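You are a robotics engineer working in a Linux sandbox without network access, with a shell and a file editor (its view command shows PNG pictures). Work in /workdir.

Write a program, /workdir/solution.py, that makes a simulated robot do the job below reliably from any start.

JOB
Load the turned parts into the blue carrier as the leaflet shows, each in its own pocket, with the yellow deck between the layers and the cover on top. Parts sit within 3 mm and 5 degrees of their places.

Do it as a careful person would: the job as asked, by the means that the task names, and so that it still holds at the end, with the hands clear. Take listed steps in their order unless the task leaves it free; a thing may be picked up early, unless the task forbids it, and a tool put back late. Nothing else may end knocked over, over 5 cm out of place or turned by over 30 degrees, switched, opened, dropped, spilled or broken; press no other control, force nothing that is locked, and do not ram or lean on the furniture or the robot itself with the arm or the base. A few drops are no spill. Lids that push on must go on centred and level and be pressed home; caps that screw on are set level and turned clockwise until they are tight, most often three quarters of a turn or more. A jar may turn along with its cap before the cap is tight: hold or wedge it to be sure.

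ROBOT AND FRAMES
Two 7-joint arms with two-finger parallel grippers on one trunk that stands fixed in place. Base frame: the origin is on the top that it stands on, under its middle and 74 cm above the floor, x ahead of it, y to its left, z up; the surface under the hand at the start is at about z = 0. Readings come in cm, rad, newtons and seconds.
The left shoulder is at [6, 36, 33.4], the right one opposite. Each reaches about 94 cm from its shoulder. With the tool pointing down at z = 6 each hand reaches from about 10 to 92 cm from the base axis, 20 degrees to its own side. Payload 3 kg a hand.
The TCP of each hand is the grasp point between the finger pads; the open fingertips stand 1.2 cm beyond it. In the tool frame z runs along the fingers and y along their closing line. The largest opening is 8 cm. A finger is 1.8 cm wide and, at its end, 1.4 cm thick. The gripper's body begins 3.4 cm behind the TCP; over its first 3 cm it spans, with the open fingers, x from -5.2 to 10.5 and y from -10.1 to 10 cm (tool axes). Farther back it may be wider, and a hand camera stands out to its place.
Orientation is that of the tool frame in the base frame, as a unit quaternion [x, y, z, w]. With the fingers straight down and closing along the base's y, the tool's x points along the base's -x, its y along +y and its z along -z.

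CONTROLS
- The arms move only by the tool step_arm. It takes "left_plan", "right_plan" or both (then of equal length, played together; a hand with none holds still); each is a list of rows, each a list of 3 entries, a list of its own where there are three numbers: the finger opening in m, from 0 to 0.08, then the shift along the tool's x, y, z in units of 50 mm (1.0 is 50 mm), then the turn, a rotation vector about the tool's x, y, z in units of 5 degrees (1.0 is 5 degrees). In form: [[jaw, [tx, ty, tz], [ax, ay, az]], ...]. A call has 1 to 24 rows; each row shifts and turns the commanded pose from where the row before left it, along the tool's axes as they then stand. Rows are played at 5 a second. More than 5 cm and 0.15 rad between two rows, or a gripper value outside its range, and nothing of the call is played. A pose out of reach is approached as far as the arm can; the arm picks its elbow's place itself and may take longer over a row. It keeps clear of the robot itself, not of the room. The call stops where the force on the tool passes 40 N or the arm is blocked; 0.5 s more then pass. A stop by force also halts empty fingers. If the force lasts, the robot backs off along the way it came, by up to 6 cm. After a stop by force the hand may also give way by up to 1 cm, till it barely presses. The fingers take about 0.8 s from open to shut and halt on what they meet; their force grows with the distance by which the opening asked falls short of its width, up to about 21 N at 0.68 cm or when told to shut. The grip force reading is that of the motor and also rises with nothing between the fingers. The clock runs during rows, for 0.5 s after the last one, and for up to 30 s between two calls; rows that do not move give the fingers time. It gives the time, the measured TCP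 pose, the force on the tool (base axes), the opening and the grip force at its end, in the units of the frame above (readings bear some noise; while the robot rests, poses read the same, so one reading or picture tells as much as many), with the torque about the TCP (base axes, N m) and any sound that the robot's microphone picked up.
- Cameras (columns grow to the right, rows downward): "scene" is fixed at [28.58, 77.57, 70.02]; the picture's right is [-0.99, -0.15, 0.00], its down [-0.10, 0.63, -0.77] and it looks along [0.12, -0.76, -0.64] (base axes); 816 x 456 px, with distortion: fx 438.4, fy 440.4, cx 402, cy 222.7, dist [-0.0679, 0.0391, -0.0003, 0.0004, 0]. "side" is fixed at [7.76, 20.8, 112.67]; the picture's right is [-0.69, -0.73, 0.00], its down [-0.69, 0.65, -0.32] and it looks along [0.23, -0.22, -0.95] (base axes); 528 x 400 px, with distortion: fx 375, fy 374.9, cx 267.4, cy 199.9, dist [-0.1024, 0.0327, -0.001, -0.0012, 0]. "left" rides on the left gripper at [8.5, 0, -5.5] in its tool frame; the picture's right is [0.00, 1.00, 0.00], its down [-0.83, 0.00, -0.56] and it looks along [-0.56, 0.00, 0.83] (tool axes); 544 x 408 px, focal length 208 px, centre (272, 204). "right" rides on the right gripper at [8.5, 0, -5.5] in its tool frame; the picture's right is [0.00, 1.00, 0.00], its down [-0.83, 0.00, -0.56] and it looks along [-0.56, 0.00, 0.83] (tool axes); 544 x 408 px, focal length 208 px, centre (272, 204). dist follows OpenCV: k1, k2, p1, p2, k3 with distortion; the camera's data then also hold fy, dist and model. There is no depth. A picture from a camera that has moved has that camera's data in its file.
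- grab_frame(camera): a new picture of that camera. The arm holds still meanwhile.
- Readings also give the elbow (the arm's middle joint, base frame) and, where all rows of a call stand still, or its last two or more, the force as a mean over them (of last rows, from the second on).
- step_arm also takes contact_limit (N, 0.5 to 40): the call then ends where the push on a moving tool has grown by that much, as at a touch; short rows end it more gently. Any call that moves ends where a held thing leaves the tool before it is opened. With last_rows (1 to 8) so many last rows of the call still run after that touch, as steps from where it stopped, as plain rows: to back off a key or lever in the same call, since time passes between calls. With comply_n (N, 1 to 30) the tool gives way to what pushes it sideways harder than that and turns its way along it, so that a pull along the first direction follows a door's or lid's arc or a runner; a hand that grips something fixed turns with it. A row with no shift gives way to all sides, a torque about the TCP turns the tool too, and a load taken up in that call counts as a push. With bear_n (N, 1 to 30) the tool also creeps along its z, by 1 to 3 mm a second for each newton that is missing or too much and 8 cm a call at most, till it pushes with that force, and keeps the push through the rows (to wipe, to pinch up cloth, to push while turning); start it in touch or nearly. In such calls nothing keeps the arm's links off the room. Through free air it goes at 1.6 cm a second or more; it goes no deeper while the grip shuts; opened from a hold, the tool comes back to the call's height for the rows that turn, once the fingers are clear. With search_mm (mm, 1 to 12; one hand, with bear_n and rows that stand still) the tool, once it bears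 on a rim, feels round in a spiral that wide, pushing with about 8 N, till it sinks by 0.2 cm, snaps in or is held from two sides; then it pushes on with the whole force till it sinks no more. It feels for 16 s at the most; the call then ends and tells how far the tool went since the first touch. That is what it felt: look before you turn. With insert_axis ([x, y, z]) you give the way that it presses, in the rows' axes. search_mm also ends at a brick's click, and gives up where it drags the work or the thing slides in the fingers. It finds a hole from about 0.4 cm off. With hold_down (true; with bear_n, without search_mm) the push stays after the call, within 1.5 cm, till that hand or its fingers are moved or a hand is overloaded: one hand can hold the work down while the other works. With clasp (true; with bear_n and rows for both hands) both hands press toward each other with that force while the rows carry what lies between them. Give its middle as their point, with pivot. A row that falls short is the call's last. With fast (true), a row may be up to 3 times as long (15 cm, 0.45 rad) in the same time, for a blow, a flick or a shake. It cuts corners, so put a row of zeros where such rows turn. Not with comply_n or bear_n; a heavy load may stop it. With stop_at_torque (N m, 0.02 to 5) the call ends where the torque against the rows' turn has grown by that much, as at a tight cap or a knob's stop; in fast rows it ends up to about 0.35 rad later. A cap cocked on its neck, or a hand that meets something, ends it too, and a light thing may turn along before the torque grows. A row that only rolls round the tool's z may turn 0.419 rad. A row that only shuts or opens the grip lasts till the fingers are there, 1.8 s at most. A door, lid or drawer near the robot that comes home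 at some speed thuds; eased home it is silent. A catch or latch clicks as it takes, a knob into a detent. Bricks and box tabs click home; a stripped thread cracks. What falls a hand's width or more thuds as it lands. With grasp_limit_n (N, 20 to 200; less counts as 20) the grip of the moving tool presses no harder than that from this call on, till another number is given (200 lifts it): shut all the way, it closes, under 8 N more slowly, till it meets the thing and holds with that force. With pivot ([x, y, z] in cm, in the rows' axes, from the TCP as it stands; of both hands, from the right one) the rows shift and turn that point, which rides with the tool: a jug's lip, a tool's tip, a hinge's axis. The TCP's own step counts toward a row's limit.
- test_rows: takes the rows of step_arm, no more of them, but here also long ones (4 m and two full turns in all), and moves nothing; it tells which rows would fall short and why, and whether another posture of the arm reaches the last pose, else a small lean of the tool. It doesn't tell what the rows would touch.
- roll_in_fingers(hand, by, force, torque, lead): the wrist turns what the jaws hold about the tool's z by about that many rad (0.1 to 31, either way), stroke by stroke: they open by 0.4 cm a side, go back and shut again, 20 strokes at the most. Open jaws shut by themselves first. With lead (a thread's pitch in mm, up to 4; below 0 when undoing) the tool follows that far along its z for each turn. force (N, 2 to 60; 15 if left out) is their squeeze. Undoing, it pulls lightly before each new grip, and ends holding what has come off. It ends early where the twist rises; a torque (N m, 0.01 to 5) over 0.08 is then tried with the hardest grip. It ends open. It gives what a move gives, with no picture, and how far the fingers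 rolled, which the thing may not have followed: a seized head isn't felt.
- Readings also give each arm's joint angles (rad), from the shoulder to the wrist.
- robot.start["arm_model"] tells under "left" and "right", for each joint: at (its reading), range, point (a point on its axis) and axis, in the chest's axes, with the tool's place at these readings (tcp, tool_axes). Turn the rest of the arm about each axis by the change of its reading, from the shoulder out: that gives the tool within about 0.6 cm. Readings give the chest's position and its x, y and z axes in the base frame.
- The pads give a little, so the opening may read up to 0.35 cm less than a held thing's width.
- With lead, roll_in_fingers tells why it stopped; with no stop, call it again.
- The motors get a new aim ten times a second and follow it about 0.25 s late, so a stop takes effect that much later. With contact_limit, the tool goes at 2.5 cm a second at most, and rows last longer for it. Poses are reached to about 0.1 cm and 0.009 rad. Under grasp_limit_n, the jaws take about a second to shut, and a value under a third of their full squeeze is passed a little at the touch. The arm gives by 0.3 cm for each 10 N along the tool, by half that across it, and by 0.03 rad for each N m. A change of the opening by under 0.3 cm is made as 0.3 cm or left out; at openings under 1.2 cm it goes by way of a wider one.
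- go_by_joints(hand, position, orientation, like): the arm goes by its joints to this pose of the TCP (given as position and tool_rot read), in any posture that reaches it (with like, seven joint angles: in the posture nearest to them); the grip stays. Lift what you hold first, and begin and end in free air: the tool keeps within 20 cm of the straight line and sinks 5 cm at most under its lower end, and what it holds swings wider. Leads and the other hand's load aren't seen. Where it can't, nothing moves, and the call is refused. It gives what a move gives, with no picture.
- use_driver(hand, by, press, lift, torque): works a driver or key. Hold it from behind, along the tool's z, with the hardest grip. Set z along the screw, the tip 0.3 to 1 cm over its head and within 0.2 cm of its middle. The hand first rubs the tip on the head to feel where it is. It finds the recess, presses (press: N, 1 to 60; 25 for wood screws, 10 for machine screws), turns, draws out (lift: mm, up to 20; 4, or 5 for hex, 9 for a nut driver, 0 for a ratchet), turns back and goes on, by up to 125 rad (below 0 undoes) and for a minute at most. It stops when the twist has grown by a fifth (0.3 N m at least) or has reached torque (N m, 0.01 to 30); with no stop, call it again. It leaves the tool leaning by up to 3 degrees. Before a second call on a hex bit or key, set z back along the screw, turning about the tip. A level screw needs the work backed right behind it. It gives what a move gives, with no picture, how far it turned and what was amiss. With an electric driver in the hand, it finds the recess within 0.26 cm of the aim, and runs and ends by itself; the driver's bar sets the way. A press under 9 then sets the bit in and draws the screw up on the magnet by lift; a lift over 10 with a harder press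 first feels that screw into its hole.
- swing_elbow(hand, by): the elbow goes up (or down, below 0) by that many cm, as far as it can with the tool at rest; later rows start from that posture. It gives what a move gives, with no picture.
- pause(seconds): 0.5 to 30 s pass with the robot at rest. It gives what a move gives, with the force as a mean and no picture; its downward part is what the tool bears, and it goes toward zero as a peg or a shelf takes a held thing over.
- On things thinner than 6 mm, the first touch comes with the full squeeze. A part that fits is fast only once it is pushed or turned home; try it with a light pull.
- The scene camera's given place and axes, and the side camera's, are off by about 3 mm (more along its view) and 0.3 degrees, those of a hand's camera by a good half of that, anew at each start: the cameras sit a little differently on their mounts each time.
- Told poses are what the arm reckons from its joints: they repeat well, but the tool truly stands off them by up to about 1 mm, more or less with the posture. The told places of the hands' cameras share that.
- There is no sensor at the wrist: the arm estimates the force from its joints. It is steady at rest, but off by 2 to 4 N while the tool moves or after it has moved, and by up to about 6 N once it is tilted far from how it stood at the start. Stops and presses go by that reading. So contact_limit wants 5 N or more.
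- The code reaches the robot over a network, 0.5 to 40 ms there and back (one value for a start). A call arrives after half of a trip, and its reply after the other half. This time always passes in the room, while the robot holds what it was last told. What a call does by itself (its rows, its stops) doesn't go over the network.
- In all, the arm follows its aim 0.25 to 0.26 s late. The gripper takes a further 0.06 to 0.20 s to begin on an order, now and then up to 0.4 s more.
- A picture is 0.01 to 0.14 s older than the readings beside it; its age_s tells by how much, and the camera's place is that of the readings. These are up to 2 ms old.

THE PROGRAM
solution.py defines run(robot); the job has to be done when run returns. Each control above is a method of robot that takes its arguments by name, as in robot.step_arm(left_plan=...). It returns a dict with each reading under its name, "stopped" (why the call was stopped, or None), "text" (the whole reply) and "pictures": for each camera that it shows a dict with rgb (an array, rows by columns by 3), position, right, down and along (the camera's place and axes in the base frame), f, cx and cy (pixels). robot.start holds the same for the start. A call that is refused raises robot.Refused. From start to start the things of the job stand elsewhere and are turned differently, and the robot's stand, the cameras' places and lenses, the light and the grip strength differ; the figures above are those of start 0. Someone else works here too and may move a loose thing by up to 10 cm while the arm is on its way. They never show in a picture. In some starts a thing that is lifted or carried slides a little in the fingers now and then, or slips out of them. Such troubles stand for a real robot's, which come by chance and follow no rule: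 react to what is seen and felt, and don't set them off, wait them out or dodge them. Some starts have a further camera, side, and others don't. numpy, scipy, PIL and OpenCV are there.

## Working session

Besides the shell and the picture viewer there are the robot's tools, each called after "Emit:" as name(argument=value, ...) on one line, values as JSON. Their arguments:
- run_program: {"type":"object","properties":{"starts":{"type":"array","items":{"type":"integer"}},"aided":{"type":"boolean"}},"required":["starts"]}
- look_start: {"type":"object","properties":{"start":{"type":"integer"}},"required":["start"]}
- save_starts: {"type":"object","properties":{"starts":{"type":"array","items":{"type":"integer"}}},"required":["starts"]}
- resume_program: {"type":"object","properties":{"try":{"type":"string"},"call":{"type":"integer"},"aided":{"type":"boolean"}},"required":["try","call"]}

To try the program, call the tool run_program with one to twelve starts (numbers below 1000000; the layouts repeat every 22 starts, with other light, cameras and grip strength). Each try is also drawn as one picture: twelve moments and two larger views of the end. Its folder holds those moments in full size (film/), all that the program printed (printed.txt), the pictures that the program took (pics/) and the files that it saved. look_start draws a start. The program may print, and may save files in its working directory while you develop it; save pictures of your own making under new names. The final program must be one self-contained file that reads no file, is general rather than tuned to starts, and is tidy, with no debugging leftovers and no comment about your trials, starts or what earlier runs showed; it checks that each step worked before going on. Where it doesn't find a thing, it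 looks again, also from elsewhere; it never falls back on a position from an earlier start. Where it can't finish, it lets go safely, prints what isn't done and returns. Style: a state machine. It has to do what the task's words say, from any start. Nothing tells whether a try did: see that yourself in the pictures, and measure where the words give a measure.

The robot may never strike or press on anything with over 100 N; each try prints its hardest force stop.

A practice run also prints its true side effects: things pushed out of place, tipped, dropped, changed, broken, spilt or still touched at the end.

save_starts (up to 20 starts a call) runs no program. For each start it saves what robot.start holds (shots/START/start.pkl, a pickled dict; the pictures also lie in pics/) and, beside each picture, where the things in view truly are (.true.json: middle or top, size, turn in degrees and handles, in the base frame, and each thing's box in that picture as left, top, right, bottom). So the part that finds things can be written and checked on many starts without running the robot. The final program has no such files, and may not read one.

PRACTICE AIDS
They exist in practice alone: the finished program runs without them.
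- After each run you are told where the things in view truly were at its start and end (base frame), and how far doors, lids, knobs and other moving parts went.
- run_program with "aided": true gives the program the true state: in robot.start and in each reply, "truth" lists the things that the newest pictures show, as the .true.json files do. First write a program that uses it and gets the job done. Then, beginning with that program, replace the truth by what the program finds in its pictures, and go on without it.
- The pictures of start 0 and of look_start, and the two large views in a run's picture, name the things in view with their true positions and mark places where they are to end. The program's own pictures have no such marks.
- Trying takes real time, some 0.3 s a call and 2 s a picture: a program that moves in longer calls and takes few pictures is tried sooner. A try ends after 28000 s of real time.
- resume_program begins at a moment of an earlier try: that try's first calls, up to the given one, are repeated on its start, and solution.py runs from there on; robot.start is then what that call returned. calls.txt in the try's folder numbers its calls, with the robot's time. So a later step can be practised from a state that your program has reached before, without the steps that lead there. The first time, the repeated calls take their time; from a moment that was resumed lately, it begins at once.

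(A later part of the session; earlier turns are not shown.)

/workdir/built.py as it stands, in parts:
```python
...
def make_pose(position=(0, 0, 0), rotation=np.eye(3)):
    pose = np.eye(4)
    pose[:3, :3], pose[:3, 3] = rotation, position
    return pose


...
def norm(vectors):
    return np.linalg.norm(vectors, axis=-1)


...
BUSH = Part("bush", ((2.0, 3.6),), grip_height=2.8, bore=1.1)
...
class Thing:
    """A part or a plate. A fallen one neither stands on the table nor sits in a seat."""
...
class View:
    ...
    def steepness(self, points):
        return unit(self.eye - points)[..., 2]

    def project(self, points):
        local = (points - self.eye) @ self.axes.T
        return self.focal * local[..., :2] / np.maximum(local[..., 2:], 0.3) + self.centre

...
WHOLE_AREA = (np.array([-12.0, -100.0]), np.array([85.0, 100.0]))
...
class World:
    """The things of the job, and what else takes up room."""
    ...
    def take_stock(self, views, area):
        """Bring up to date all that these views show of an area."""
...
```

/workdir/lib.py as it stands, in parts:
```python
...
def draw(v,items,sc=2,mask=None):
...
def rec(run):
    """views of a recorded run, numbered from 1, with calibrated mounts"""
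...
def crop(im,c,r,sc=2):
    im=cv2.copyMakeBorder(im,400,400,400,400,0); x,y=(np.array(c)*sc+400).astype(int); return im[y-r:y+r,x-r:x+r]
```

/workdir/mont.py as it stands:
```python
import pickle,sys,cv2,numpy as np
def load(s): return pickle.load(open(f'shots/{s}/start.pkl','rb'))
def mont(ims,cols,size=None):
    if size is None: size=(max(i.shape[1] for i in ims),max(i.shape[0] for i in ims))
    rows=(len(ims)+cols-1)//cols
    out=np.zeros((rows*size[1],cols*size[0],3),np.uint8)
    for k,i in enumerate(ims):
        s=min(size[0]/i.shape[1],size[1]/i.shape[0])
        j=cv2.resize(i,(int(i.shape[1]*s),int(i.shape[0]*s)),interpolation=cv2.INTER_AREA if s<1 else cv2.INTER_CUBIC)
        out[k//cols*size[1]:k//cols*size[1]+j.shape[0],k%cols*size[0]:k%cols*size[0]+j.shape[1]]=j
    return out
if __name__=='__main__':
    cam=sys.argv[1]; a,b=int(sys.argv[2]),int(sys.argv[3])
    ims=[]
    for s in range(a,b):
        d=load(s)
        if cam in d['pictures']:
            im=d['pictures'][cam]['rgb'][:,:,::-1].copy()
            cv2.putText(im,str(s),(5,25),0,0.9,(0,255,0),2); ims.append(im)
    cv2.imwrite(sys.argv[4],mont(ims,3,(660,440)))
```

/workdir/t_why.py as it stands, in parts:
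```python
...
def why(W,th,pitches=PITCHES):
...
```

Emit:
run_program(starts=[154,155,156,157,158,159,160,161,162,163,164,165], aided=true)

```text
start 154: the program ran to its end; ended at 522 s after 377 calls; force stops 0; side effects: none; picture: runs/017_start154/film.png
truly, at the start (base frame, cm): yellow middle deck middle [49.1, 6.4, 1.8], turned -95.0 degrees; blue carrier cover middle [49.4, -29.1, 1.5], turned -90.0 degrees; large turned spacer middle [42.3, 39.8, 2.5], turned -90.0 degrees; bored bush middle [41.1, 29.3, 1.8], turned -33.0 degrees; large turned spacer middle [13.3, 18.6, 2.5], turned -15.0 degrees; stepped spigot middle [36.9, 11.4, 1.8], turned 93.0 degrees; large turned spacer middle [22.0, 14.7, 2.5], turned -145.0 degrees; bored bush middle [16.0, -47.2, 1.8], turned 37.0 degrees; large turned spacer middle [50.4, -49.7, 2.5], turned -170.0 degrees; bored bush middle [52.4, 29.9, 1.8], turned -154.0 degrees; large turned spacer middle [26.8, -35.4, 2.5], turned 152.0 degrees; stepped spigot middle [8.4, -20.5, 1.8], turned 153.0 degrees; large turned spacer middle [34.4, -57.7, 2.5], turned -87.0 degrees; bored bush middle [29.5, -45.1, 1.8], turned -15.0 degrees; ear defenders middle [66.0, 44.0, 4.1], turned -70.0 degrees; blue carrier base middle [31.5, -10.0, 6.1], turned -90.0 degrees
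truly, at the end (base frame, cm): yellow middle deck middle [49.1, 6.4, 1.8], turned -95.0 degrees; blue carrier cover middle [49.4, -29.1, 1.5], turned -90.0 degrees; large turned spacer middle [26.9, -9.5, 3.6], turned 154.0 degrees; bored bush middle [41.1, 29.3, 1.8], turned -33.0 degrees; large turned spacer middle [37.6, -18.0, 4.8], turned -16.0 degrees; stepped spigot middle [36.9, 11.4, 1.8], turned 93.0 degrees; large turned spacer middle [57.9, -4.0, 2.4], turned 0.0 degrees; bored bush middle [16.0, -47.2, 1.8], turned 37.0 degrees; large turned spacer middle [35.0, -9.8, 3.6], turned -149.0 degrees; bored bush middle [52.4, 29.9, 1.8], turned -154.0 degrees; large turned spacer middle [26.8, -35.4, 2.5], turned 152.0 degrees; stepped spigot middle [8.4, -20.5, 1.8], turned 153.0 degrees; large turned spacer middle [35.1, -2.5, 3.6], turned 69.0 degrees; bored bush middle [29.5, -45.1, 1.8], turned -15.0 degrees
Not done. Not seen in the carrier: spacer, spacer, spacer, deck, bush, bush, spigot, spigot, bush, bush, cover
clock 522 real 523 cpu 80 calls 377 pics 93 surveys 4
{'step_arm': 132, 'go_by_joints': 150, 'pause': 61, 'grab_frame': 58} 12:46:16

start 155: the program ran to its end; ended at 818 s after 605 calls; force stops 0; side effects: none; picture: runs/017_start155/film.png
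truly, at the start (base frame, cm): yellow middle deck middle [48.8, 25.1, 1.8], turned -93.0 degrees; blue carrier cover middle [48.5, -4.9, 1.5], turned -90.0 degrees; large turned spacer middle [19.0, 43.5, 2.5], turned -43.0 degrees; bored bush middle [36.4, 46.5, 1.8], turned 77.0 degrees; large turned spacer middle [12.5, 20.8, 2.5], turned -72.0 degrees; stepped spigot middle [27.0, 42.6, 1.8], turned -127.0 degrees; large turned spacer middle [25.5, 30.7, 2.5], turned 41.0 degrees; bored bush middle [7.0, -9.6, 1.8], turned -70.0 degrees; large turned spacer middle [29.1, -24.4, 2.5], turned -136.0 degrees; bored bush middle [44.1, 49.0, 1.8], turned -111.0 degrees; large turned spacer middle [21.0, -11.3, 2.5], turned -72.0 degrees; stepped spigot middle [38.0, -29.6, 1.8], turned -180.0 degrees; large turned spacer middle [46.1, -28.5, 2.5], turned 174.0 degrees; bored bush middle [23.1, -36.8, 1.8], turned 80.0 degrees; leaflet middle [68.8, 8.2, 13.3], turned -92.0 degrees; blue carrier base middle [31.5, 10.0, 6.1], turned -90.0 degrees
truly, at the end (base frame, cm): yellow middle deck middle [31.5, 10.0, 8.1], turned -90.0 degrees; blue carrier cover middle [31.5, 10.0, 12.0], turned -90.0 degrees; large turned spacer middle [27.5, 2.7, 3.6], turned -163.0 degrees; bored bush middle [27.4, 2.9, 8.5], turned 96.0 degrees; large turned spacer middle [27.5, 17.3, 3.6], turned -57.0 degrees; stepped spigot middle [27.5, 10.0, 8.5], turned 53.0 degrees; large turned spacer middle [35.5, 17.2, 3.6], turned 101.0 degrees; bored bush middle [35.6, 17.1, 8.5], turned -63.0 degrees; large turned spacer middle [35.5, 2.7, 3.6], turned -99.0 degrees; bored bush middle [35.5, 2.7, 8.5], turned 173.0 degrees; large turned spacer middle [35.5, 10.0, 3.6], turned -65.0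 degrees; stepped spigot middle [35.5, 9.9, 8.5], turned -165.0 degrees; large turned spacer middle [27.6, 9.9, 3.6], turned -111.0 degrees; bored bush middle [27.6, 17.3, 8.5], turned -158.0 degrees
The carrier is loaded and covered.
clock 818 real 833 cpu 68 calls 605 pics 121 surveys 0
{'step_arm': 405, 'go_by_joints': 152, 'pause': 83, 'grab_frame': 86} 12:51:13

start 156: the program ran to its end; ended at 854 s after 614 calls; force stops 0; side effects: none; picture: runs/017_start156/film.png
truly, at the start (base frame, cm): yellow middle deck middle [50.4, 3.4, 1.8], turned -88.0 degrees; blue carrier cover middle [49.5, -40.6, 1.5], turned -91.0 degrees; large turned spacer middle [13.1, -15.1, 2.5], turned 23.0 degrees; bored bush middle [25.4, 24.3, 1.8], turned -35.0 degrees; large turned spacer middle [37.6, 30.5, 2.5], turned -63.0 degrees; stepped spigot middle [19.4, -1.5, 1.8], turned 11.0 degrees; large turned spacer middle [22.6, 5.4, 2.5], turned 45.0 degrees; bored bush middle [31.4, -70.5, 1.8], turned 145.0 degrees; large turned spacer middle [28.8, -41.1, 2.5], turned -36.0 degrees; bored bush middle [47.0, 24.5, 1.8], turned 159.0 degrees; large turned spacer middle [35.1, -53.9, 2.5], turned 131.0 degrees; stepped spigot middle [15.8, -22.4, 1.8], turned 174.0 degrees; large turned spacer middle [18.4, -60.7, 2.5], turned 165.0 degrees; bored bush middle [14.1, -49.2, 1.8], turned -110.0 degrees; leaflet middle [69.9, -17.0, 13.3], turned -89.0 degrees; ear defenders middle [66.0, 34.0, 4.1], turned -70.0 degrees
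truly, at the end (base frame, cm): yellow middle deck middle [31.5, -20.1, 8.1], turned -90.0 degrees; blue carrier cover middle [31.5, -20.0, 12.0], turned -90.0 degrees; large turned spacer middle [27.5, -20.1, 3.6], turned 16.0 degrees; bored bush middle [35.5, -27.3, 8.5], turned 48.0 degrees; large turned spacer middle [27.6, -12.8, 3.6], turned -94.0 degrees; stepped spigot middle [35.6, -20.1, 8.5], turned 11.0 degrees; large turned spacer middle [35.5, -20.1, 3.6], turned 165.0 degrees; bored bush middle [35.5, -12.8, 8.5], turned -86.0 degrees; large turned spacer middle [27.6, -27.2, 3.6], turned 121.0 degrees; bored bush middle [27.5, -13.0, 8.5], turned 71.0 degrees; large turned spacer middle [35.5, -27.3, 3.6], turned 42.0 degrees; stepped spigot middle [27.6, -20.1, 8.5], turned -13.0 degrees; large turned spacer middle [35.5, -12.8, 3.6], turned 176.0 degrees; bored bush middle [27.5, -27.4, 8.5], turned 71.0 degrees
The carrier is loaded and covered.
clock 854 real 878 cpu 66 calls 613 pics 121 surveys 0
{'step_arm': 405, 'go_by_joints': 191, 'pause': 83, 'grab_frame': 94} 12:51:26

start 157: the program ran to its end; ended at 827 s after 577 calls; force stops 0; side effects: none; picture: runs/017_start157/film.png
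truly, at the start (base frame, cm): yellow middle deck middle [50.8, 0.1, 1.8], turned -90.0 degrees; blue carrier cover middle [48.7, -35.0, 1.5], turned -89.0 degrees; large turned spacer middle [7.8, -6.7, 2.5], turned 85.0 degrees; bored bush middle [9.0, 4.5, 1.8], turned -90.0 degrees; large turned spacer middle [45.0, 20.4, 2.5], turned -79.0 degrees; stepped spigot middle [24.4, 10.9, 1.8], turned 65.0 degrees; large turned spacer middle [43.6, 29.6, 2.5], turned 18.0 degrees; bored bush middle [34.2, -40.2, 1.8], turned -96.0 degrees; large turned spacer middle [26.5, -46.1, 2.5], turned 89.0 degrees; bored bush middle [33.9, 8.6, 1.8], turned -117.0 degrees; large turned spacer middle [17.8, -47.1, 2.5], turned 132.0 degrees; stepped spigot middle [25.7, -52.6, 1.8], turned 132.0 degrees; large turned spacer middle [39.9, -66.6, 2.5], turned 98.0 degrees; bored bush middle [25.4, -61.4, 1.8], turned 3.0 degrees; leaflet middle [69.9, -23.0, 13.3], turned -90.0 degrees; ear defenders middle [66.0, 34.0, 4.1], turned -70.0 degrees
truly, at the end (base frame, cm): yellow middle deck middle [31.6, -20.0, 8.1], turned -90.0 degrees; blue carrier cover middle [31.5, -20.1, 12.0], turned -90.0 degrees; bored bush middle [27.6, -27.2, 8.5], turned -30.0 degrees; large turned spacer middle [35.6, -20.1, 3.6], turned -177.0 degrees; stepped spigot middle [27.6, -20.0, 8.5], turned -17.0 degrees; large turned spacer middle [27.6, -20.0, 3.6], turned -79.0 degrees; bored bush middle [35.5, -27.2, 8.5], turned -6.0 degrees; large turned spacer middle [35.5, -12.8, 3.6], turned 44.0 degrees; bored bush middle [27.6, -12.7, 8.5], turned -118.0 degrees; large turned spacer middle [27.5, -27.3, 3.6], turned -175.0 degrees; stepped spigot middle [35.5, -20.0, 8.5], turned 177.0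 degrees; large turned spacer middle [35.4, -27.3, 3.6], turned 17.0 degrees; bored bush middle [35.6, -12.8, 8.5], turned 14.0 degrees
The carrier is loaded and covered.
clock 827 real 868 cpu 65 calls 576 pics 115 surveys 0
{'step_arm': 414, 'go_by_joints': 175, 'pause': 87, 'grab_frame': 85} 12:48:55

start 158: the program ran to its end; ended at 952 s after 678 calls; force stops 0; side effects: none; picture: runs/017_start158/film.png
truly, at the start (base frame, cm): yellow middle deck middle [50.5, 6.3, 1.8], turned -91.0 degrees; blue carrier cover middle [50.3, -25.5, 1.5], turned -92.0 degrees; large turned spacer middle [26.9, 11.2, 2.5], turned 144.0 degrees; bored bush middle [13.3, -2.3, 1.8], turned -81.0 degrees; large turned spacer middle [26.3, 24.6, 2.5], turned 10.0 degrees; stepped spigot middle [36.8, 37.0, 1.8], turned 29.0 degrees; large turned spacer middle [16.3, 23.0, 2.5], turned 153.0 degrees; bored bush middle [32.1, -35.0, 1.8], turned -134.0 degrees; large turned spacer middle [42.8, -45.7, 2.5], turned -165.0 degrees; bored bush middle [38.4, 24.3, 1.8], turned -54.0 degrees; large turned spacer middle [14.7, -22.2, 2.5], turned 1.0 degrees; stepped spigot middle [34.0, -47.5, 1.8], turned 59.0 degrees; large turned spacer middle [25.4, -45.1, 2.5], turned 82.0 degrees; bored bush middle [24.0, -31.3, 1.8], turned 57.0 degrees; ear defenders middle [66.0, 44.0, 4.1], turned -70.0 degrees; blue carrier base middle [31.5, -10.0, 6.1], turned -90.0 degrees
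truly, at the end (base frame, cm): yellow middle deck middle [31.5, -10.0, 8.1], turned -90.0 degrees; blue carrier cover middle [53.3, -11.4, 1.5], turned -82.0 degrees; large turned spacer middle [27.6, -17.2, 3.6], turned 143.0 degrees; bored bush middle [35.5, -2.8, 8.5], turned -126.0 degrees; large turned spacer middle [35.5, -2.7, 3.6], turned -28.0 degrees; stepped spigot middle [27.6, -10.0, 8.5], turned -75.0 degrees; large turned spacer middle [35.4, -17.2, 3.6], turned -94.0 degrees; bored bush middle [35.6, -17.2, 8.5], turned -96.0 degrees; large turned spacer middle [35.6, -10.0, 3.6], turned -150.0 degrees; bored bush middle [27.5, -17.2, 8.5], turned 84.0 degrees; large turned spacer middle [27.6, -10.0, 3.6], turned 30.0 degrees; stepped spigot middle [35.6, -10.0, 8.5], turned 75.0 degrees; large turned spacer middle [27.6, -2.8, 3.6], turned 172.0 degrees; bored bush middle [27.6, -2.8, 8.5], turned 150.0 degrees
Not done. Not seen in the carrier: cover
clock 952 real 1000 cpu 114 calls 678 pics 145 surveys 4
{'step_arm': 412, 'go_by_joints': 216, 'pause': 109, 'grab_frame': 98} 12:51:19

start 159: the program ran to its end; ended at 836 s after 615 calls; force stops 0; side effects: none; picture: runs/017_start159/film.png
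truly, at the start (base frame, cm): yellow middle deck middle [49.1, 13.9, 1.8], turned -96.0 degrees; blue carrier cover middle [49.3, -27.0, 1.5], turned -94.0 degrees; large turned spacer middle [10.9, -1.6, 2.5], turned -114.0 degrees; bored bush middle [22.8, 23.0, 1.8], turned 14.0 degrees; large turned spacer middle [29.2, 39.2, 2.5], turned 33.0 degrees; stepped spigot middle [35.7, 13.8, 1.8], turned 69.0 degrees; large turned spacer middle [13.8, 21.0, 2.5], turned -50.0 degrees; bored bush middle [32.1, -41.1, 1.8], turned 91.0 degrees; large turned spacer middle [31.8, -31.1, 2.5], turned 153.0 degrees; bored bush middle [32.2, 23.0, 1.8], turned 47.0 degrees; large turned spacer middle [12.8, -16.6, 2.5], turned -24.0 degrees; stepped spigot middle [21.0, -26.9, 1.8], turned -4.0 degrees; large turned spacer middle [35.2, -57.7, 2.5], turned -117.0 degrees; bored bush middle [17.2, -49.3, 1.8], turned -83.0 degrees; ear defenders middle [66.0, 44.0, 4.1], turned -70.0 degrees; leaflet middle [69.7, -15.8, 13.3], turned -88.0 degrees
truly, at the end (base frame, cm): yellow middle deck middle [31.5, -10.0, 8.1], turned -90.0 degrees; blue carrier cover middle [31.5, -10.0, 12.0], turned 90.0 degrees; large turned spacer middle [35.4, -2.8, 3.6], turned -152.0 degrees; bored bush middle [27.5, -2.7, 8.5], turned -53.0 degrees; large turned spacer middle [27.5, -17.2, 3.6], turned -62.0 degrees; stepped spigot middle [35.5, -10.0, 8.5], turned 9.0 degrees; large turned spacer middle [27.5, -2.8, 3.6], turned -23.0 degrees; bored bush middle [35.5, -17.1, 8.5], turned 166.0 degrees; large turned spacer middle [35.5, -17.2, 3.6], turned -86.0 degrees; bored bush middle [35.4, -2.7, 8.5], turned 11.0 degrees; large turned spacer middle [27.5, -10.1, 3.6], turned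 6.0 degrees; stepped spigot middle [27.6, -10.0, 8.5], turned 93.0 degrees; large turned spacer middle [35.6, -10.0, 3.6], turned -72.0 degrees; bored bush middle [27.5, -17.1, 8.5], turned 120.0 degrees
The carrier is loaded and covered.
clock 836 real 873 cpu 83 calls 614 pics 124 surveys 0
{'step_arm': 397, 'go_by_joints': 156, 'pause': 86, 'grab_frame': 95} 12:50:31

start 160: the program ran to its end; ended at 1033 s after 744 calls; force stops 0; side effects: none; picture: runs/017_start160/film.png
truly, at the start (base frame, cm): yellow middle deck middle [50.2, 30.5, 1.8], turned -85.0 degrees; blue carrier cover middle [49.5, -6.1, 1.5], turned -86.0 degrees; large turned spacer middle [20.5, 29.4, 2.5], turned -114.0 degrees; bored bush middle [31.1, 32.8, 1.8], turned -10.0 degrees; large turned spacer middle [12.2, 54.1, 2.5], turned 55.0 degrees; stepped spigot middle [39.9, 51.6, 1.8], turned -35.0 degrees; large turned spacer middle [28.9, 45.1, 2.5], turned 10.0 degrees; bored bush middle [15.8, 5.3, 1.8], turned 83.0 degrees; large turned spacer middle [26.7, -14.0, 2.5], turned 86.0 degrees; bored bush middle [47.7, 51.5, 1.8], turned -59.0 degrees; large turned spacer middle [34.2, -26.6, 2.5], turned -141.0 degrees; stepped spigot middle [17.6, -27.8, 1.8], turned -49.0 degrees; large turned spacer middle [9.0, -6.1, 2.5], turned 133.0 degrees; bored bush middle [28.7, -35.2, 1.8], turned 162.0 degrees; leaflet middle [70.8, 8.3, 13.3], turned -88.0 degrees; blue carrier base middle [31.5, 10.0, 6.1], turned -90.0 degrees
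truly, at the end (base frame, cm): yellow middle deck middle [31.5, 9.9, 8.1], turned -90.0 degrees; blue carrier cover middle [14.0, 9.6, 1.5], turned -97.0 degrees; large turned spacer middle [35.5, 2.8, 3.6], turned 6.0 degrees; bored bush middle [35.5, 17.1, 8.5], turned -55.0 degrees; large turned spacer middle [27.4, 17.2, 3.6], turned -139.0 degrees; stepped spigot middle [35.5, 9.9, 8.5], turned -84.0 degrees; large turned spacer middle [35.5, 17.2, 3.6], turned -80.0 degrees; bored bush middle [27.6, 2.8, 8.5], turned -142.0 degrees; large turned spacer middle [35.5, 9.9, 3.6], turned 126.0 degrees; bored bush middle [35.5, 2.7, 8.5], turned 161.0 degrees; large turned spacer middle [27.5, 9.9, 3.6], turned 144.0 degrees; stepped spigot middle [27.5, 9.9, 8.5], turned 5.0 degrees; large turned spacer middle [27.5, 2.8, 3.6], turned -62.0 degrees; bored bush middle [27.6, 17.1, 8.5], turned 5.0 degrees
Not done. Not seen in the carrier: cover
clock 1033 real 1052 cpu 107 calls 744 pics 159 surveys 4
{'step_arm': 458, 'go_by_joints': 236, 'pause': 111, 'grab_frame': 108} 12:52:05

start 161: the program ran to its end; ended at 221 s after 117 calls; force stops 0; side effects: none; picture: runs/017_start161/film.png
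truly, at the start (base frame, cm): yellow middle deck middle [50.3, 31.8, 1.8], turned -89.0 degrees; blue carrier cover middle [48.6, -7.7, 1.5], turned -88.0 degrees; large turned spacer middle [41.7, 54.0, 2.5], turned 172.0 degrees; bored bush middle [15.1, 20.7, 1.8], turned 90.0 degrees; large turned spacer middle [30.7, 33.1, 2.5], turned 31.0 degrees; stepped spigot middle [29.1, 49.0, 1.8], turned -3.0 degrees; large turned spacer middle [21.9, 53.3, 2.5], turned 47.0 degrees; bored bush middle [17.7, 12.9, 1.8], turned -33.0 degrees; large turned spacer middle [17.0, -0.2, 2.5], turned 44.0 degrees; bored bush middle [31.0, 42.0, 1.8], turned -104.0 degrees; large turned spacer middle [21.2, -32.7, 2.5], turned 41.0 degrees; stepped spigot middle [27.1, -16.6, 1.8], turned 69.0 degrees; large turned spacer middle [35.2, -22.4, 2.5], turned -16.0 degrees; bored bush middle [53.3, -26.8, 1.8], turned -160.0 degrees; leaflet middle [69.9, 13.2, 13.3], turned -88.0 degrees; ear defenders middle [66.0, 64.0, 4.1], turned -70.0 degrees
truly, at the end (base frame, cm): yellow middle deck middle [50.3, 31.8, 1.8], turned -89.0 degrees; blue carrier cover middle [48.6, -7.7, 1.5], turned -88.0 degrees; large turned spacer middle [41.7, 54.0, 2.5], turned 172.0 degrees; bored bush middle [21.7, 28.2, 1.8], turned 95.0 degrees; large turned spacer middle [30.7, 33.1, 2.5], turned 31.0 degrees; stepped spigot middle [29.1, 49.0, 1.8], turned -3.0 degrees; large turned spacer middle [21.9, 53.3, 2.5], turned 47.0 degrees; bored bush middle [17.7, 12.9, 1.8], turned -33.0 degrees; large turned spacer middle [17.0, -0.2, 2.5], turned 44.0 degrees; bored bush middle [31.0, 42.0, 1.8], turned -104.0 degrees; large turned spacer middle [21.2, -32.7, 2.5], turned 41.0 degrees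; stepped spigot middle [27.1, -16.6, 1.8], turned 69.0 degrees; large turned spacer middle [35.2, -22.4, 2.5], turned -16.0 degrees; bored bush middle [53.3, -26.8, 1.8], turned -160.0 degrees; blue carrier base middle [31.5, 10.0, 6.1], turned -90.0 degrees
DEV STOP
clock 221 real 359 cpu 121 calls 96 pics 12 surveys 1
{'step_arm': 87, 'go_by_joints': 33, 'pause': 10, 'grab_frame': 18} 12:41:47

start 162: the program ran to its end; ended at 952 s after 670 calls; force stops 0; side effects: none; picture: runs/017_start162/film.png
truly, at the start (base frame, cm): yellow middle deck middle [43.5, 0.4, 1.8], turned -90.0 degrees; blue carrier cover middle [43.3, -32.3, 1.5], turned -94.0 degrees; large turned spacer middle [10.8, 4.0, 2.5], turned -88.0 degrees; bored bush middle [2.5, 17.7, 1.8], turned 83.0 degrees; large turned spacer middle [31.3, 29.0, 2.5], turned 70.0 degrees; stepped spigot middle [17.9, 9.9, 1.8], turned -125.0 degrees; large turned spacer middle [3.1, 10.5, 2.5], turned 81.0 degrees; bored bush middle [21.8, -32.9, 1.8], turned -87.0 degrees; large turned spacer middle [17.1, -47.5, 2.5], turned 156.0 degrees; bored bush middle [40.9, 27.3, 1.8], turned 104.0 degrees; large turned spacer middle [24.2, -58.4, 2.5], turned -32.0 degrees; stepped spigot middle [27.7, -47.8, 1.8], turned 62.0 degrees; large turned spacer middle [9.3, -57.9, 2.5], turned 3.0 degrees; bored bush middle [42.9, -53.7, 1.8], turned 53.0 degrees; leaflet middle [63.8, -19.2, 13.3], turned -89.0 degrees; ear defenders middle [61.0, 39.0, 4.1], turned -70.0 degrees
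truly, at the end (base frame, cm): yellow middle deck middle [26.6, -15.1, 8.1], turned -90.0 degrees; blue carrier cover middle [26.6, -15.1, 12.0], turned -90.0 degrees; large turned spacer middle [30.6, -22.2, 3.6], turned -14.0 degrees; bored bush middle [22.6, -22.4, 8.5], turned 135.0 degrees; large turned spacer middle [22.7, -15.0, 3.6], turned 101.0 degrees; stepped spigot middle [30.5, -15.1, 8.5], turned -176.0 degrees; large turned spacer middle [30.6, -7.8, 3.6], turned -2.0 degrees; bored bush middle [30.5, -8.0, 8.5], turned 135.0 degrees; bored bush middle [30.6, -22.2, 8.5], turned 134.0 degrees; large turned spacer middle [30.7, -15.1, 3.6], turned 91.0 degrees; stepped spigot middle [22.6, -15.1, 8.5], turned 77.0 degrees; bored bush middle [22.6, -7.9, 8.5], turned 68.0 degrees
The carrier is loaded and covered.
clock 952 real 998 cpu 74 calls 670 pics 134 surveys 0
{'step_arm': 456, 'go_by_joints': 217, 'pause': 99, 'grab_frame': 96} 12:51:15

start 163: the program ran to its end; ended at 889 s after 620 calls; force stops 0; side effects: none; picture: runs/017_start163/film.png
truly, at the start (base frame, cm): yellow middle deck middle [49.9, -6.5, 1.8], turned -89.0 degrees; blue carrier cover middle [50.6, -40.7, 1.5], turned -91.0 degrees; large turned spacer middle [27.8, 0.7, 2.5], turned 36.0 degrees; bored bush middle [44.1, 21.5, 1.8], turned 103.0 degrees; large turned spacer middle [13.2, 19.9, 2.5], turned 107.0 degrees; stepped spigot middle [23.4, 21.0, 1.8], turned 86.0 degrees; large turned spacer middle [10.3, -0.1, 2.5], turned 105.0 degrees; bored bush middle [28.3, -49.4, 1.8], turned 85.0 degrees; large turned spacer middle [14.2, -19.0, 2.5], turned 65.0 degrees; bored bush middle [35.0, 0.9, 1.8], turned 95.0 degrees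; large turned spacer middle [22.7, -41.0, 2.5], turned -141.0 degrees; stepped spigot middle [29.9, -42.7, 1.8], turned 165.0 degrees; large turned spacer middle [36.6, -53.1, 2.5], turned 22.0 degrees; bored bush middle [33.1, -71.0, 1.8], turned 6.0 degrees; leaflet middle [70.9, -12.3, 13.3], turned -89.0 degrees; blue carrier base middle [31.5, -20.0, 6.1], turned -90.0 degrees
truly, at the end (base frame, cm): yellow middle deck middle [31.5, -20.0, 8.1], turned -90.0 degrees; blue carrier cover middle [31.6, -20.0, 12.0], turned -90.0 degrees; large turned spacer middle [27.4, -20.0, 3.6], turned -61.0 degrees; bored bush middle [27.5, -12.9, 8.5], turned 73.0 degrees; large turned spacer middle [35.6, -12.8, 3.6], turned 144.0 degrees; stepped spigot middle [35.6, -20.0, 8.5], turned -41.0 degrees; large turned spacer middle [27.4, -12.8, 3.6], turned -90.0 degrees; bored bush middle [27.6, -27.3, 8.5], turned 103.0 degrees; large turned spacer middle [35.4, -20.0, 3.6], turned 64.0 degrees; bored bush middle [35.5, -12.8, 8.5], turned -177.0 degrees; large turned spacer middle [27.4, -27.2, 3.6], turned 150.0 degrees; stepped spigot middle [27.5, -20.0, 8.5], turned -162.0 degrees; large turned spacer middle [35.5, -27.2, 3.6], turned -18.0 degrees; bored bush middle [35.6, -27.2, 8.5], turned -1.0 degrees; brass pusher star middle [30.3, 100.0, 0.7], turned -90.0 degrees; tee handle hex key middle [41.5, 107.5, 6.7], turned -90.0 degrees
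The carrier is loaded and covered.
clock 889 real 923 cpu 97 calls 619 pics 123 surveys 0
{'step_arm': 418, 'go_by_joints': 186, 'pause': 88, 'grab_frame': 89} 12:52:01

start 164: the program ran to its end; ended at 803 s after 568 calls; force stops 0; side effects: none; picture: runs/017_start164/film.png
truly, at the start (base frame, cm): yellow middle deck middle [48.5, 5.8, 1.8], turned -90.0 degrees; blue carrier cover middle [49.6, -28.9, 1.5], turned -92.0 degrees; large turned spacer middle [36.1, 24.4, 2.5], turned 21.0 degrees; bored bush middle [19.9, 22.1, 1.8], turned -146.0 degrees; large turned spacer middle [39.8, 33.9, 2.5], turned 110.0 degrees; stepped spigot middle [22.5, 14.2, 1.8], turned 20.0 degrees; large turned spacer middle [47.2, 29.2, 2.5], turned -80.0 degrees; bored bush middle [35.4, -61.3, 1.8], turned 67.0 degrees; large turned spacer middle [26.2, -37.6, 2.5], turned 26.0 degrees; bored bush middle [29.3, 9.6, 1.8], turned 119.0 degrees; large turned spacer middle [46.9, -57.9, 2.5], turned -87.0 degrees; stepped spigot middle [50.5, -48.7, 1.8], turned 4.0 degrees; large turned spacer middle [35.7, -47.0, 2.5], turned 59.0 degrees; bored bush middle [18.5, -41.6, 1.8], turned -34.0 degrees; leaflet middle [69.8, -16.8, 13.3], turned -93.0 degrees; ear defenders middle [66.0, 44.0, 4.1], turned -70.0 degrees
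truly, at the end (base frame, cm): yellow middle deck middle [31.5, -10.1, 8.1], turned -90.0 degrees; blue carrier cover middle [31.4, -10.0, 12.0], turned -90.0 degrees; large turned spacer middle [35.6, -10.0, 3.6], turned 66.0 degrees; bored bush middle [27.6, -2.8, 8.5], turned -161.0 degrees; large turned spacer middle [27.6, -17.2, 3.6], turned -58.0 degrees; stepped spigot middle [27.6, -10.1, 8.5], turned -117.0 degrees; large turned spacer middle [27.6, -10.0, 3.6], turned -154.0 degrees; bored bush middle [35.5, -2.9, 8.5], turned 60.0 degrees; large turned spacer middle [35.5, -17.1, 3.6], turned 169.0 degrees; bored bush middle [35.5, -17.2, 8.5], turned 45.0 degrees; large turned spacer middle [35.5, -2.7, 3.6], turned 63.0 degrees; stepped spigot middle [35.5, -10.1, 8.5], turned 108.0 degrees; large turned spacer middle [27.6, -2.8, 3.6], turned 66.0 degrees; bored bush middle [27.5, -17.2, 8.5], turned 140.0 degrees
The carrier is loaded and covered.
clock 803 real 877 cpu 84 calls 567 pics 114 surveys 0
{'step_arm': 440, 'go_by_joints': 138, 'pause': 82, 'grab_frame': 81} 12:50:35

start 165: the program ran to its end; ended at 687 s after 481 calls; force stops 0; side effects: none; picture: runs/017_start165/film.png
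truly, at the start (base frame, cm): yellow middle deck middle [49.5, -3.5, 1.8], turned -86.0 degrees; blue carrier cover middle [49.7, -34.2, 1.5], turned 84.0 degrees; large turned spacer middle [38.5, 18.0, 2.5], turned -21.0 degrees; bored bush middle [20.1, 8.6, 1.8], turned 33.0 degrees; large turned spacer middle [11.3, -7.1, 2.5], turned -77.0 degrees; stepped spigot middle [46.6, 27.0, 1.8], turned -154.0 degrees; large turned spacer middle [10.5, 13.7, 2.5], turned 11.0 degrees; bored bush middle [15.6, -22.8, 1.8], turned 47.0 degrees; large turned spacer middle [51.3, -55.3, 2.5], turned 163.0 degrees; bored bush middle [29.7, 2.9, 1.8], turned -26.0 degrees; large turned spacer middle [23.1, -67.8, 2.5], turned -135.0 degrees; stepped spigot middle [8.4, -55.4, 1.8], turned -88.0 degrees; large turned spacer middle [33.5, -69.9, 2.5], turned 42.0 degrees; bored bush middle [29.2, -42.5, 1.8], turned -100.0 degrees; leaflet middle [69.8, -13.3, 13.3], turned -90.0 degrees; ear defenders middle [66.0, 34.0, 4.1], turned -70.0 degrees
truly, at the end (base frame, cm): yellow middle deck middle [31.5, -20.1, 8.1], turned -90.0 degrees; blue carrier cover middle [31.5, -20.1, 12.0], turned 90.0 degrees; large turned spacer middle [27.5, -20.1, 3.6], turned -58.0 degrees; bored bush middle [35.6, -27.3, 8.5], turned 3.0 degrees; large turned spacer middle [27.5, -27.2, 3.6], turned -32.0 degrees; stepped spigot middle [35.6, -20.1, 8.5], turned -132.0 degrees; bored bush middle [27.6, -27.3, 8.5], turned 2.0 degrees; large turned spacer middle [35.5, -19.9, 3.6], turned -122.0 degrees; bored bush middle [27.6, -12.9, 8.5], turned -11.0 degrees; large turned spacer middle [35.5, -12.8, 3.6], turned 113.0 degrees; stepped spigot middle [27.6, -20.0, 8.5], turned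 9.0 degrees; large turned spacer middle [35.5, -27.3, 3.6], turned -26.0 degrees; bored bush middle [35.5, -13.0, 8.5], turned -47.0 degrees; brass pusher star middle [30.3, 100.0, 0.7], turned -90.0 degrees; tee handle hex key middle [41.5, 107.5, 6.7], turned -90.0 degrees
The carrier is loaded and covered.
clock 687 real 752 cpu 66 calls 481 pics 96 surveys 0
{'step_arm': 369, 'go_by_joints': 135, 'pause': 72, 'grab_frame': 74} 12:48:13
```

```bash
cd /workdir && export OMP_NUM_THREADS=1 OPENBLAS_NUM_THREADS=1 && python tl.py 017_start154 0 2000 1500; python tl.py 017_start158 650 2000 900; python tl.py 017_start160 650 2000 900; sed -n 4,30p runs/017_start161/log.txt | cut -c1-230
```

```text
== 017_start154 SURVEY@2#0:15 >lspa0 rel >rspa0 rel >rspa-0 badGR badAP badAP SEARCH@147#21:15 >rspa0 
  DROP spacer [30.94 1.71 19.04] LOST SEARCH@182#27:14 SURVEY@192#30:14 >rspa0 rel >rspa-0 
  DROP spacer [35.8 -19.93 19.07] LOST SEARCH@292#46 {spacer [38.11 -17.69 2.15] [-0.09 -0.05 0.99] te [0.27 0.2 -0.17] tilt 0} SURVEY@303#49 {spacer [37.76 -17.82 2.14] [-0.01 -0.01 1.] te [0.14 0.16 -0.16] tilt 0} SEARCH@335#57 {spacer [38.13 -18. 2.15] [-0.1 0. 1.] te [0.28 0.01 -0.16] tilt 0} SURVEY@356#60 {spacer [37.69 -17.88 2.05] [0.01 -0. 1.] te [0.11 0.11 -0.25] tilt 0} SEARCH@389#68 {spacer [38.02 -18.07 2.14] [-0.07 0.01 1.] te [0.24 -0.03 -0.17] tilt 0} SURVEY@409#71 {spacer [37.87 -18.35 2.04] [-0.01 0.09 1.] te [0.24 -0.12 -0.27] tilt 0} SEARCH@443#79 {spacer [37.84 -17.7 2.25] [-0.05 -0.06 1.] te [0.11 0.15 -0.06] tilt 0} SURVEY@461#82 {spacer [37.81 -18.17 2.09] [-0.02 0.05 1.] te [0.17 -0.04 -0.22] tilt 0} SEARCH@495#90 {spacer [37.83 -18.04 2.14] [-0.03 0.02 1.] te [0.15 0. -0.16] tilt 0} SURVEY@514#93 {spacer [37.83 -18.04 2.14] [-0.03 0.02 1.] te [0.15 0. -0.16] tilt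 0}
== 017_start158 
  DROP bush [31.3 -5.59 19.04] LOST SEARCH@668#93 {bush [29.65 -3.64 7.55] [0.04 0.03 1.] te [-0.17 -0.18 -0.15] tilt 0} >rbus-0 set >rbus-0 rel CHECK@748#104:15 >rcov0 
  DROP cover [37.58 -11.36 19.] LOST SEARCH@779#110:14 SURVEY@790#113:14 SURVEY@823#121:14 SURVEY@865#129:14 SURVEY@906#137:14 SURVEY@947#145:14
== 017_start160 rel >rbus20 rel >rbus20 rel >rspi55 set >rspi-0 rel CHECK@828#118:15 >rcov20 
  DROP cover [24.41 9.99 19.05] LOST SEARCH@861#124:14 SURVEY@874#127:14 SURVEY@905#135:14 SURVEY@946#143:14 SURVEY@986#151:14 SURVEY@1026#159:14
CHOOSE t=42 call 33 pic 8
  > right bush [15.06 20.77  2.89] yaw -255 pitch -12 cost 5.3 [1.43 3.86] [ 1.4   0.21  0.    2.26  0.18  0.49 -0.58] cpu 4.6
APPROACH t=42 call 33 pic 8
   fit#9 bush 48 48 1.00  d [ 0.13 -0.01  0.02] [0.01 0.01 0.  ] true-err [0.1  0.06 0.02] tilt 0
GRASP t=58 call 38 pic 9
   feel right [15.2  20.76  2.89] True miss [0.   0.01 0.06] [ 0.13 -0.09  0.03] w 5.8 F [-0.1, 1.4, 0.6]
SEARCH t=67 call 45 pic 10
   REFUSED go_by_joints it found no way there; nothing moved
   swing right [27.2  20.76 22.  ] False miss [-4.87 -2.13 11.49] [ 8.25 -8.78 26.76] w 8.0 F [0.3, 0.2, 0.6]
   15 cover(48.7,-7.8) deck(50.3,31.7) carrier(31.5,9.9) spigot(29.0,49.1) spacer(41.7,54.1) spacer(21.9,53.3) bush(17.7,12.9) bush(30.9,42.0) spacer(21.3,-32.9) spacer(35.2,-22.4) spacer(30.7,33.1) bush(53.4,-26.8) spacer(17.1,-0
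CHOOSE t=79 call 56 pic 12
  > right bush [21.68 28.18  2.95] yaw -240 pitch -20 cost 16.2 [-0.06 11.08] [ 1.28  0.41  0.02  1.95  0.45  0.57 -1.15] cpu 4.7
APPROACH t=79 call 56 pic 12
   REFUSED go_by_joints it found no way there; nothing moved
   swing right [21.17 23.62 33.25] False miss [ 1.16 -4.99  0.24] [-21.02   0.8  -40.7 ] w 5.8 F [0.6, 0.3, 0.6]
CHOOSE t=86 call 58 pic 12
  > right bush [21.68 28.18  2.95] yaw -240 pitch -20 cost 20.2 [-0.06 11.08] [ 1.28  0.41  0.02  1.95  0.45  0.57 -1.15] cpu 4.7
APPROACH t=86 call 58 pic 12
   REFUSED go_by_joints it found no way there; nothing moved
   swing right [21.17 23.62 33.25] False miss [ 1.16 -4.99  0.25] [-21.02   0.8  -40.7 ] w 5.8 F [0.6, 0.4, 0.6]
CHOOSE t=92 call 60 pic 12
  > right bush [21.68 28.18  2.95] yaw -240 pitch -20 cost 24.2 [-0.06 11.08] [ 1.28  0.41  0.02  1.95  0.45  0.57 -1.15] cpu 5.1
APPROACH t=92 call 60 pic 12
   REFUSED go_by_joints it found no way there; nothing moved
   swing right [21.17 23.62 33.25] False miss [ 1.16 -5.    0.24] [-21.02   0.8  -40.7 ] w 5.8 F [0.5, 0.3, 0.6]
CHOOSE t=99 call 62 pic 12
  > right bush [21.68 28.18  2.95] yaw -240 pitch -20 cost 28.2 [-0.06 11.08] [ 1.28  0.41  0.02  1.95  0.45  0.57 -1.15] cpu 5.5
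```

```bash
cd /workdir && export OMP_NUM_THREADS=1 OPENBLAS_NUM_THREADS=1 && python - <<'E'
from lib import *
ims=[]
for r,n0,p in (('017_start154',31,(57.9,-4,2.4)),('017_start158',114,(53.3,-11.4,1)),('017_start160',128,(14,9.6,1))):
    V,arms,calls=rec(r); p=np.array(p,float)
    vs=sorted(V[n0:n0+8],key=lambda v:-v.steepness(p))[:3]
    print([(t['name'],t['centre'],t['tilt']) for t in vs[0].truth if norm(t['centre']-p)<3])
    ims.append(np.hstack([crop(draw(v,[],1),np.clip(v.project(p),0,500),130,1) for v in vs]))
cv2.imwrite('tmp/a.png',np.vstack(ims))
E
```

```text
[('large turned spacer', [57.9, -4.0, 2.4], 90)]
[('blue carrier cover', [53.3, -11.4, 1.5], 180)]
[('blue carrier cover', [14.0, 9.6, 1.5], 180)]
```

View /workdir/tmp/a.png

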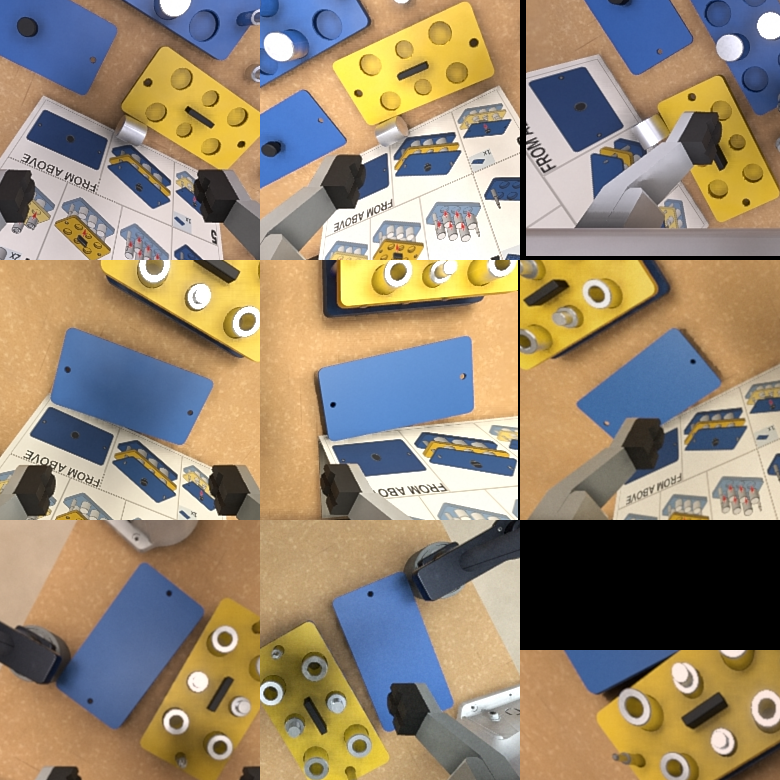

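```bash
cd /workdir && export OMP_NUM_THREADS=1 OPENBLAS_NUM_THREADS=1 && python - <<'E'
from t_why import *
V,arms,calls=rec('017_start161'); W=World(arms); W.take_stock(V[1:9],WHOLE_AREA)
th=Thing(BUSH,make_pose([21.7,28.2,0])); W.things=[t for t in W.things if norm(t.place-[15,20.7,0])>2]
why(W,th)
print(arms[0].chain.low,arms[0].chain.high)
for n,k,c in calls[44:60]:
    if n!='grab_frame': print(n,{a:np.round(b,2) for a,b in k.items() if a in('position','like')}, c[:200] if isinstance(c,str) else (c['stopped'],c['text'][:260] if n=='step_arm' else '',c['right_position']))
print(calls[57][2]['left_joint angles'],calls[57][2]['right_joint angles'])
E
cat slips.py | head -30
```

```text
left | 0 | 0 | 0
left | 12 | 0 | 0
left | -12 | 0 | 0
left | 20 | 0 | 0
left | -20 | 0 | 0
left | 35 | 12 | 8 | 0.0 hand-carrier[32. 10.] 0 0.52 hand-spacer[31. 33.] | 0.0 hand-carrier[32. 10.] -8 1.21 hand-spacer[31. 33.]
left | 45 | 24 | 16 | 0.0 hand-carrier[32. 10.] 30 0.0 hand-spacer[31. 33.] | 0.0 hand-carrier[32. 10.] 22 0.0 hand-spacer[31. 33.]
left | 55 | 28 | 20 | 0.0 hand-spacer[31. 33.] 45 0.09 hand-carrier[32. 10.] | 0.0 hand-carrier[32. 10.] 37 0.0 hand-spacer[31. 33.]
right | 0 | 43 | 43 | -2.69 hand-olinks 150 -2.1 link-olinks | -2.72 hand-olinks 157 -2.1 link-olinks
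right | 12 | 44 | 44 | -3.12 hand-olinks 22 -2.96 link-olinks | -3.29 hand-olinks 15 -2.68 link-olinks
right | -12 | 42 | 42 | -0.63 hand-olinks 135 -0.61 link-olinks | -0.77 link-olinks 142 -0.34 hand-olinks
right | 20 | 46 | 44 | -3.25 link-olinks 22 -2.69 hand-olinks | -3.45 hand-olinks -90 -1.22 hand-ofoot
right | -20 | 41 | 40 | -0.06 hand-olinks 120 0.14 link-olinks | -0.24 link-olinks 128 0.35 hand-spacer[31. 33.]
right | 35 | 45 | 45 | -1.3 hand-olinks -90 -0.37 hand-ofoot | -1.66 hand-olinks 30 -1.23 link-olinks
right | 45 | 31 | 31 | -0.87 hand-olinks 37 0.0 hand-carrier[32. 10.] | -0.95 hand-olinks -90 0.0 hand-carrier[32. 10.]
right | 55 | 26 | 26 | -0.31 hand-olinks -30 0.0 hand-carrier[32. 10.] | -0.33 hand-olinks -22 0.0 hand-carrier[32. 10.]
[-2.862 -1.728 -2.862  0.105 -2.862 -0.576 -3.648] [2.862 1.728 2.862 3.037 2.862 3.124 2.077]
step_arm {} (None, 'clock: 66.7\nleft_position: [23.81, 74.02, 33.0]\nleft_tool_rot: [-0.532, 0.837, -0.07, -0.11]\nleft_contact_force: [-0.2, 0.8, 0.7]\nleft_moment: [-0.16, 0.05, 0.08]\nleft_width: 8.0\nleft_gripper_force: 0.1\nleft_joint angles: [-1.141, -0.222, 0.007, 2.283, 0.002, ', [15.14, 20.7, 19.05])
step_arm {} (None, 'clock: 67.8\nleft_position: [23.81, 74.02, 33.0]\nleft_tool_rot: [-0.532, 0.837, -0.07, -0.11]\nleft_contact_force: [-0.1, 0.9, 0.6]\nleft_mean force: [-0.15, 0.85, 0.75]\nleft_moment: [-0.16, 0.08, 0.08]\nleft_width: 8.0\nleft_gripper_force: 0.1\nleft_joint angles: [', [15.15, 20.71, 19.03])
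go_by_joints {'position': array([24.63, 20.59, 21.52]), 'like': array([1.14, 0.37, 0.01, 1.86, 0.39, 1.14, 0.09])} (None, '', [24.68, 20.6, 21.48])
go_by_joints {'position': array([33.2 , 20.76, 22.  ]), 'like': array([ 0.92,  0.73, -0.  ,  1.33,  0.62,  1.71,  0.73])} (None, '', [33.19, 20.76, 22.02])
pause {} (None, '', [33.19, 20.75, 22.01])
go_by_joints {'position': array([24.24, 17.74, 23.01]), 'like': array([ 1.16,  0.34, -0.01,  1.86,  0.31,  1.27,  0.37])} (None, '', [24.25, 17.72, 23.06])
go_by_joints {'position': array([15.2 , 14.76, 22.  ]), 'like': array([ 1.39,  0.06,  0.  ,  2.31, -0.  ,  0.77,  0.  ])} (None, '', [15.21, 14.8, 22.05])
pause {} (None, '', [15.2, 14.76, 21.99])
go_by_joints {'position': array([21.28, 17.74, 35.99]), 'like': array([ 1.25,  0.09, -0.01,  1.86,  0.16,  1.33,  0.44])} (None, '', [21.27, 17.7, 36.04])
go_by_joints {'position': array([27.2 , 20.76, 22.  ]), 'like': array([ 1.12,  0.44, -0.01,  1.74,  0.37,  1.25,  0.78])} it found no way there; nothing moved
step_arm {} (None, 'clock: 79.3\nleft_position: [23.81, 74.02, 33.0]\nleft_tool_rot: [-0.532, 0.837, -0.07, -0.11]\nleft_contact_force: [-0.1, 0.7, 0.5]\nleft_moment: [-0.15, 0.07, 0.09]\nleft_width: 8.0\nleft_gripper_force: 0.1\nleft_joint angles: [-1.141, -0.222, 0.007, 2.283, 0.002, ', [22.33, 18.63, 33.49])
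step_arm {} (None, 'clock: 85.2\nleft_position: [23.81, 74.02, 33.0]\nleft_tool_rot: [-0.532, 0.837, -0.07, -0.11]\nleft_contact_force: [-0.2, 0.8, 0.5]\nleft_mean force: [-0.14, 0.73, 0.51]\nleft_moment: [-0.17, 0.07, 0.07]\nleft_width: 8.0\nleft_gripper_force: 0.0\nleft_joint angles: [', [22.33, 18.63, 33.5])
go_by_joints {'position': array([21.17, 23.62, 33.25]), 'like': array([ 1.27,  0.18, -0.02,  1.85,  0.3 ,  1.09, -0.28])} it found no way there; nothing moved
step_arm {} (None, 'clock: 86.0\nleft_position: [23.81, 74.02, 33.0]\nleft_tool_rot: [-0.532, 0.837, -0.07, -0.11]\nleft_contact_force: [-0.1, 0.8, 0.5]\nleft_moment: [-0.15, 0.07, 0.08]\nleft_width: 8.0\nleft_gripper_force: 0.0\nleft_joint angles: [-1.141, -0.222, 0.007, 2.283, 0.002, ', [22.33, 18.63, 33.49])
[-1.141, -0.222, 0.007, 2.283, 0.002, 1.342, -0.002] [1.278, 0.161, -0.061, 1.833, 0.206, 1.319, 0.504]
from lib import *
import re
for f in sorted(glob.glob(f'/workdir/runs/{sys.argv[1]}*/rec.pkl')):
    start,calls=pickle.load(open(f,'rb')); pic=0
    for i,(n,k,c) in enumerate(calls):
        if n=='grab_frame': pic+=1; continue
        if isinstance(c,str) or 'left the tool' not in str(c['stopped']): continue
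        h='left' if '(left hand' in c['stopped'] else 'right'; p=np.array(c[h+'_position'])
        before={(t['name'],tuple(t['centre'])) for n2,_,c2 in calls[:i] if n2=='grab_frame' for t in c2['truth']}
        after=[t for c2 in [c2 for n2,_,c2 in calls[i:] if n2=='grab_frame'][:11] for t in c2['truth'] if t['name'] in SH]
        w=[c2[h+'_width'] for n2,_,c2 in calls[:i] if n2!='grab_frame' and not isinstance(c2,str)][-1]
        name=min([SPACER,BUSH,SPIGOT,DECK,COVER],key=lambda s:abs(s.grip_width-w))
        new=[t for t in after if SH[t['name']] is name and not any(a==t['name'] and norm(np.array(b)-t['centre'])<.15 for a,b in before)]
        print(f.split('/')[3],'pic',pic,'t',c['clock'],n[:4],name.name,p,'->',[(t['centre'],t['tilt']) for t in new[:1]],re.findall('sound.*',c['text'])[:1])
```

```bash
cd /workdir && ls runs/017_start161/film | head -20
```

```text
00_0s.png
01_12s.png
02_31s.png
03_51s.png
04_68s.png
05_79s.png
06_98s.png
07_112s.png
08_133s.png
09_155s.png
10_198s.png
11_221s.png
```

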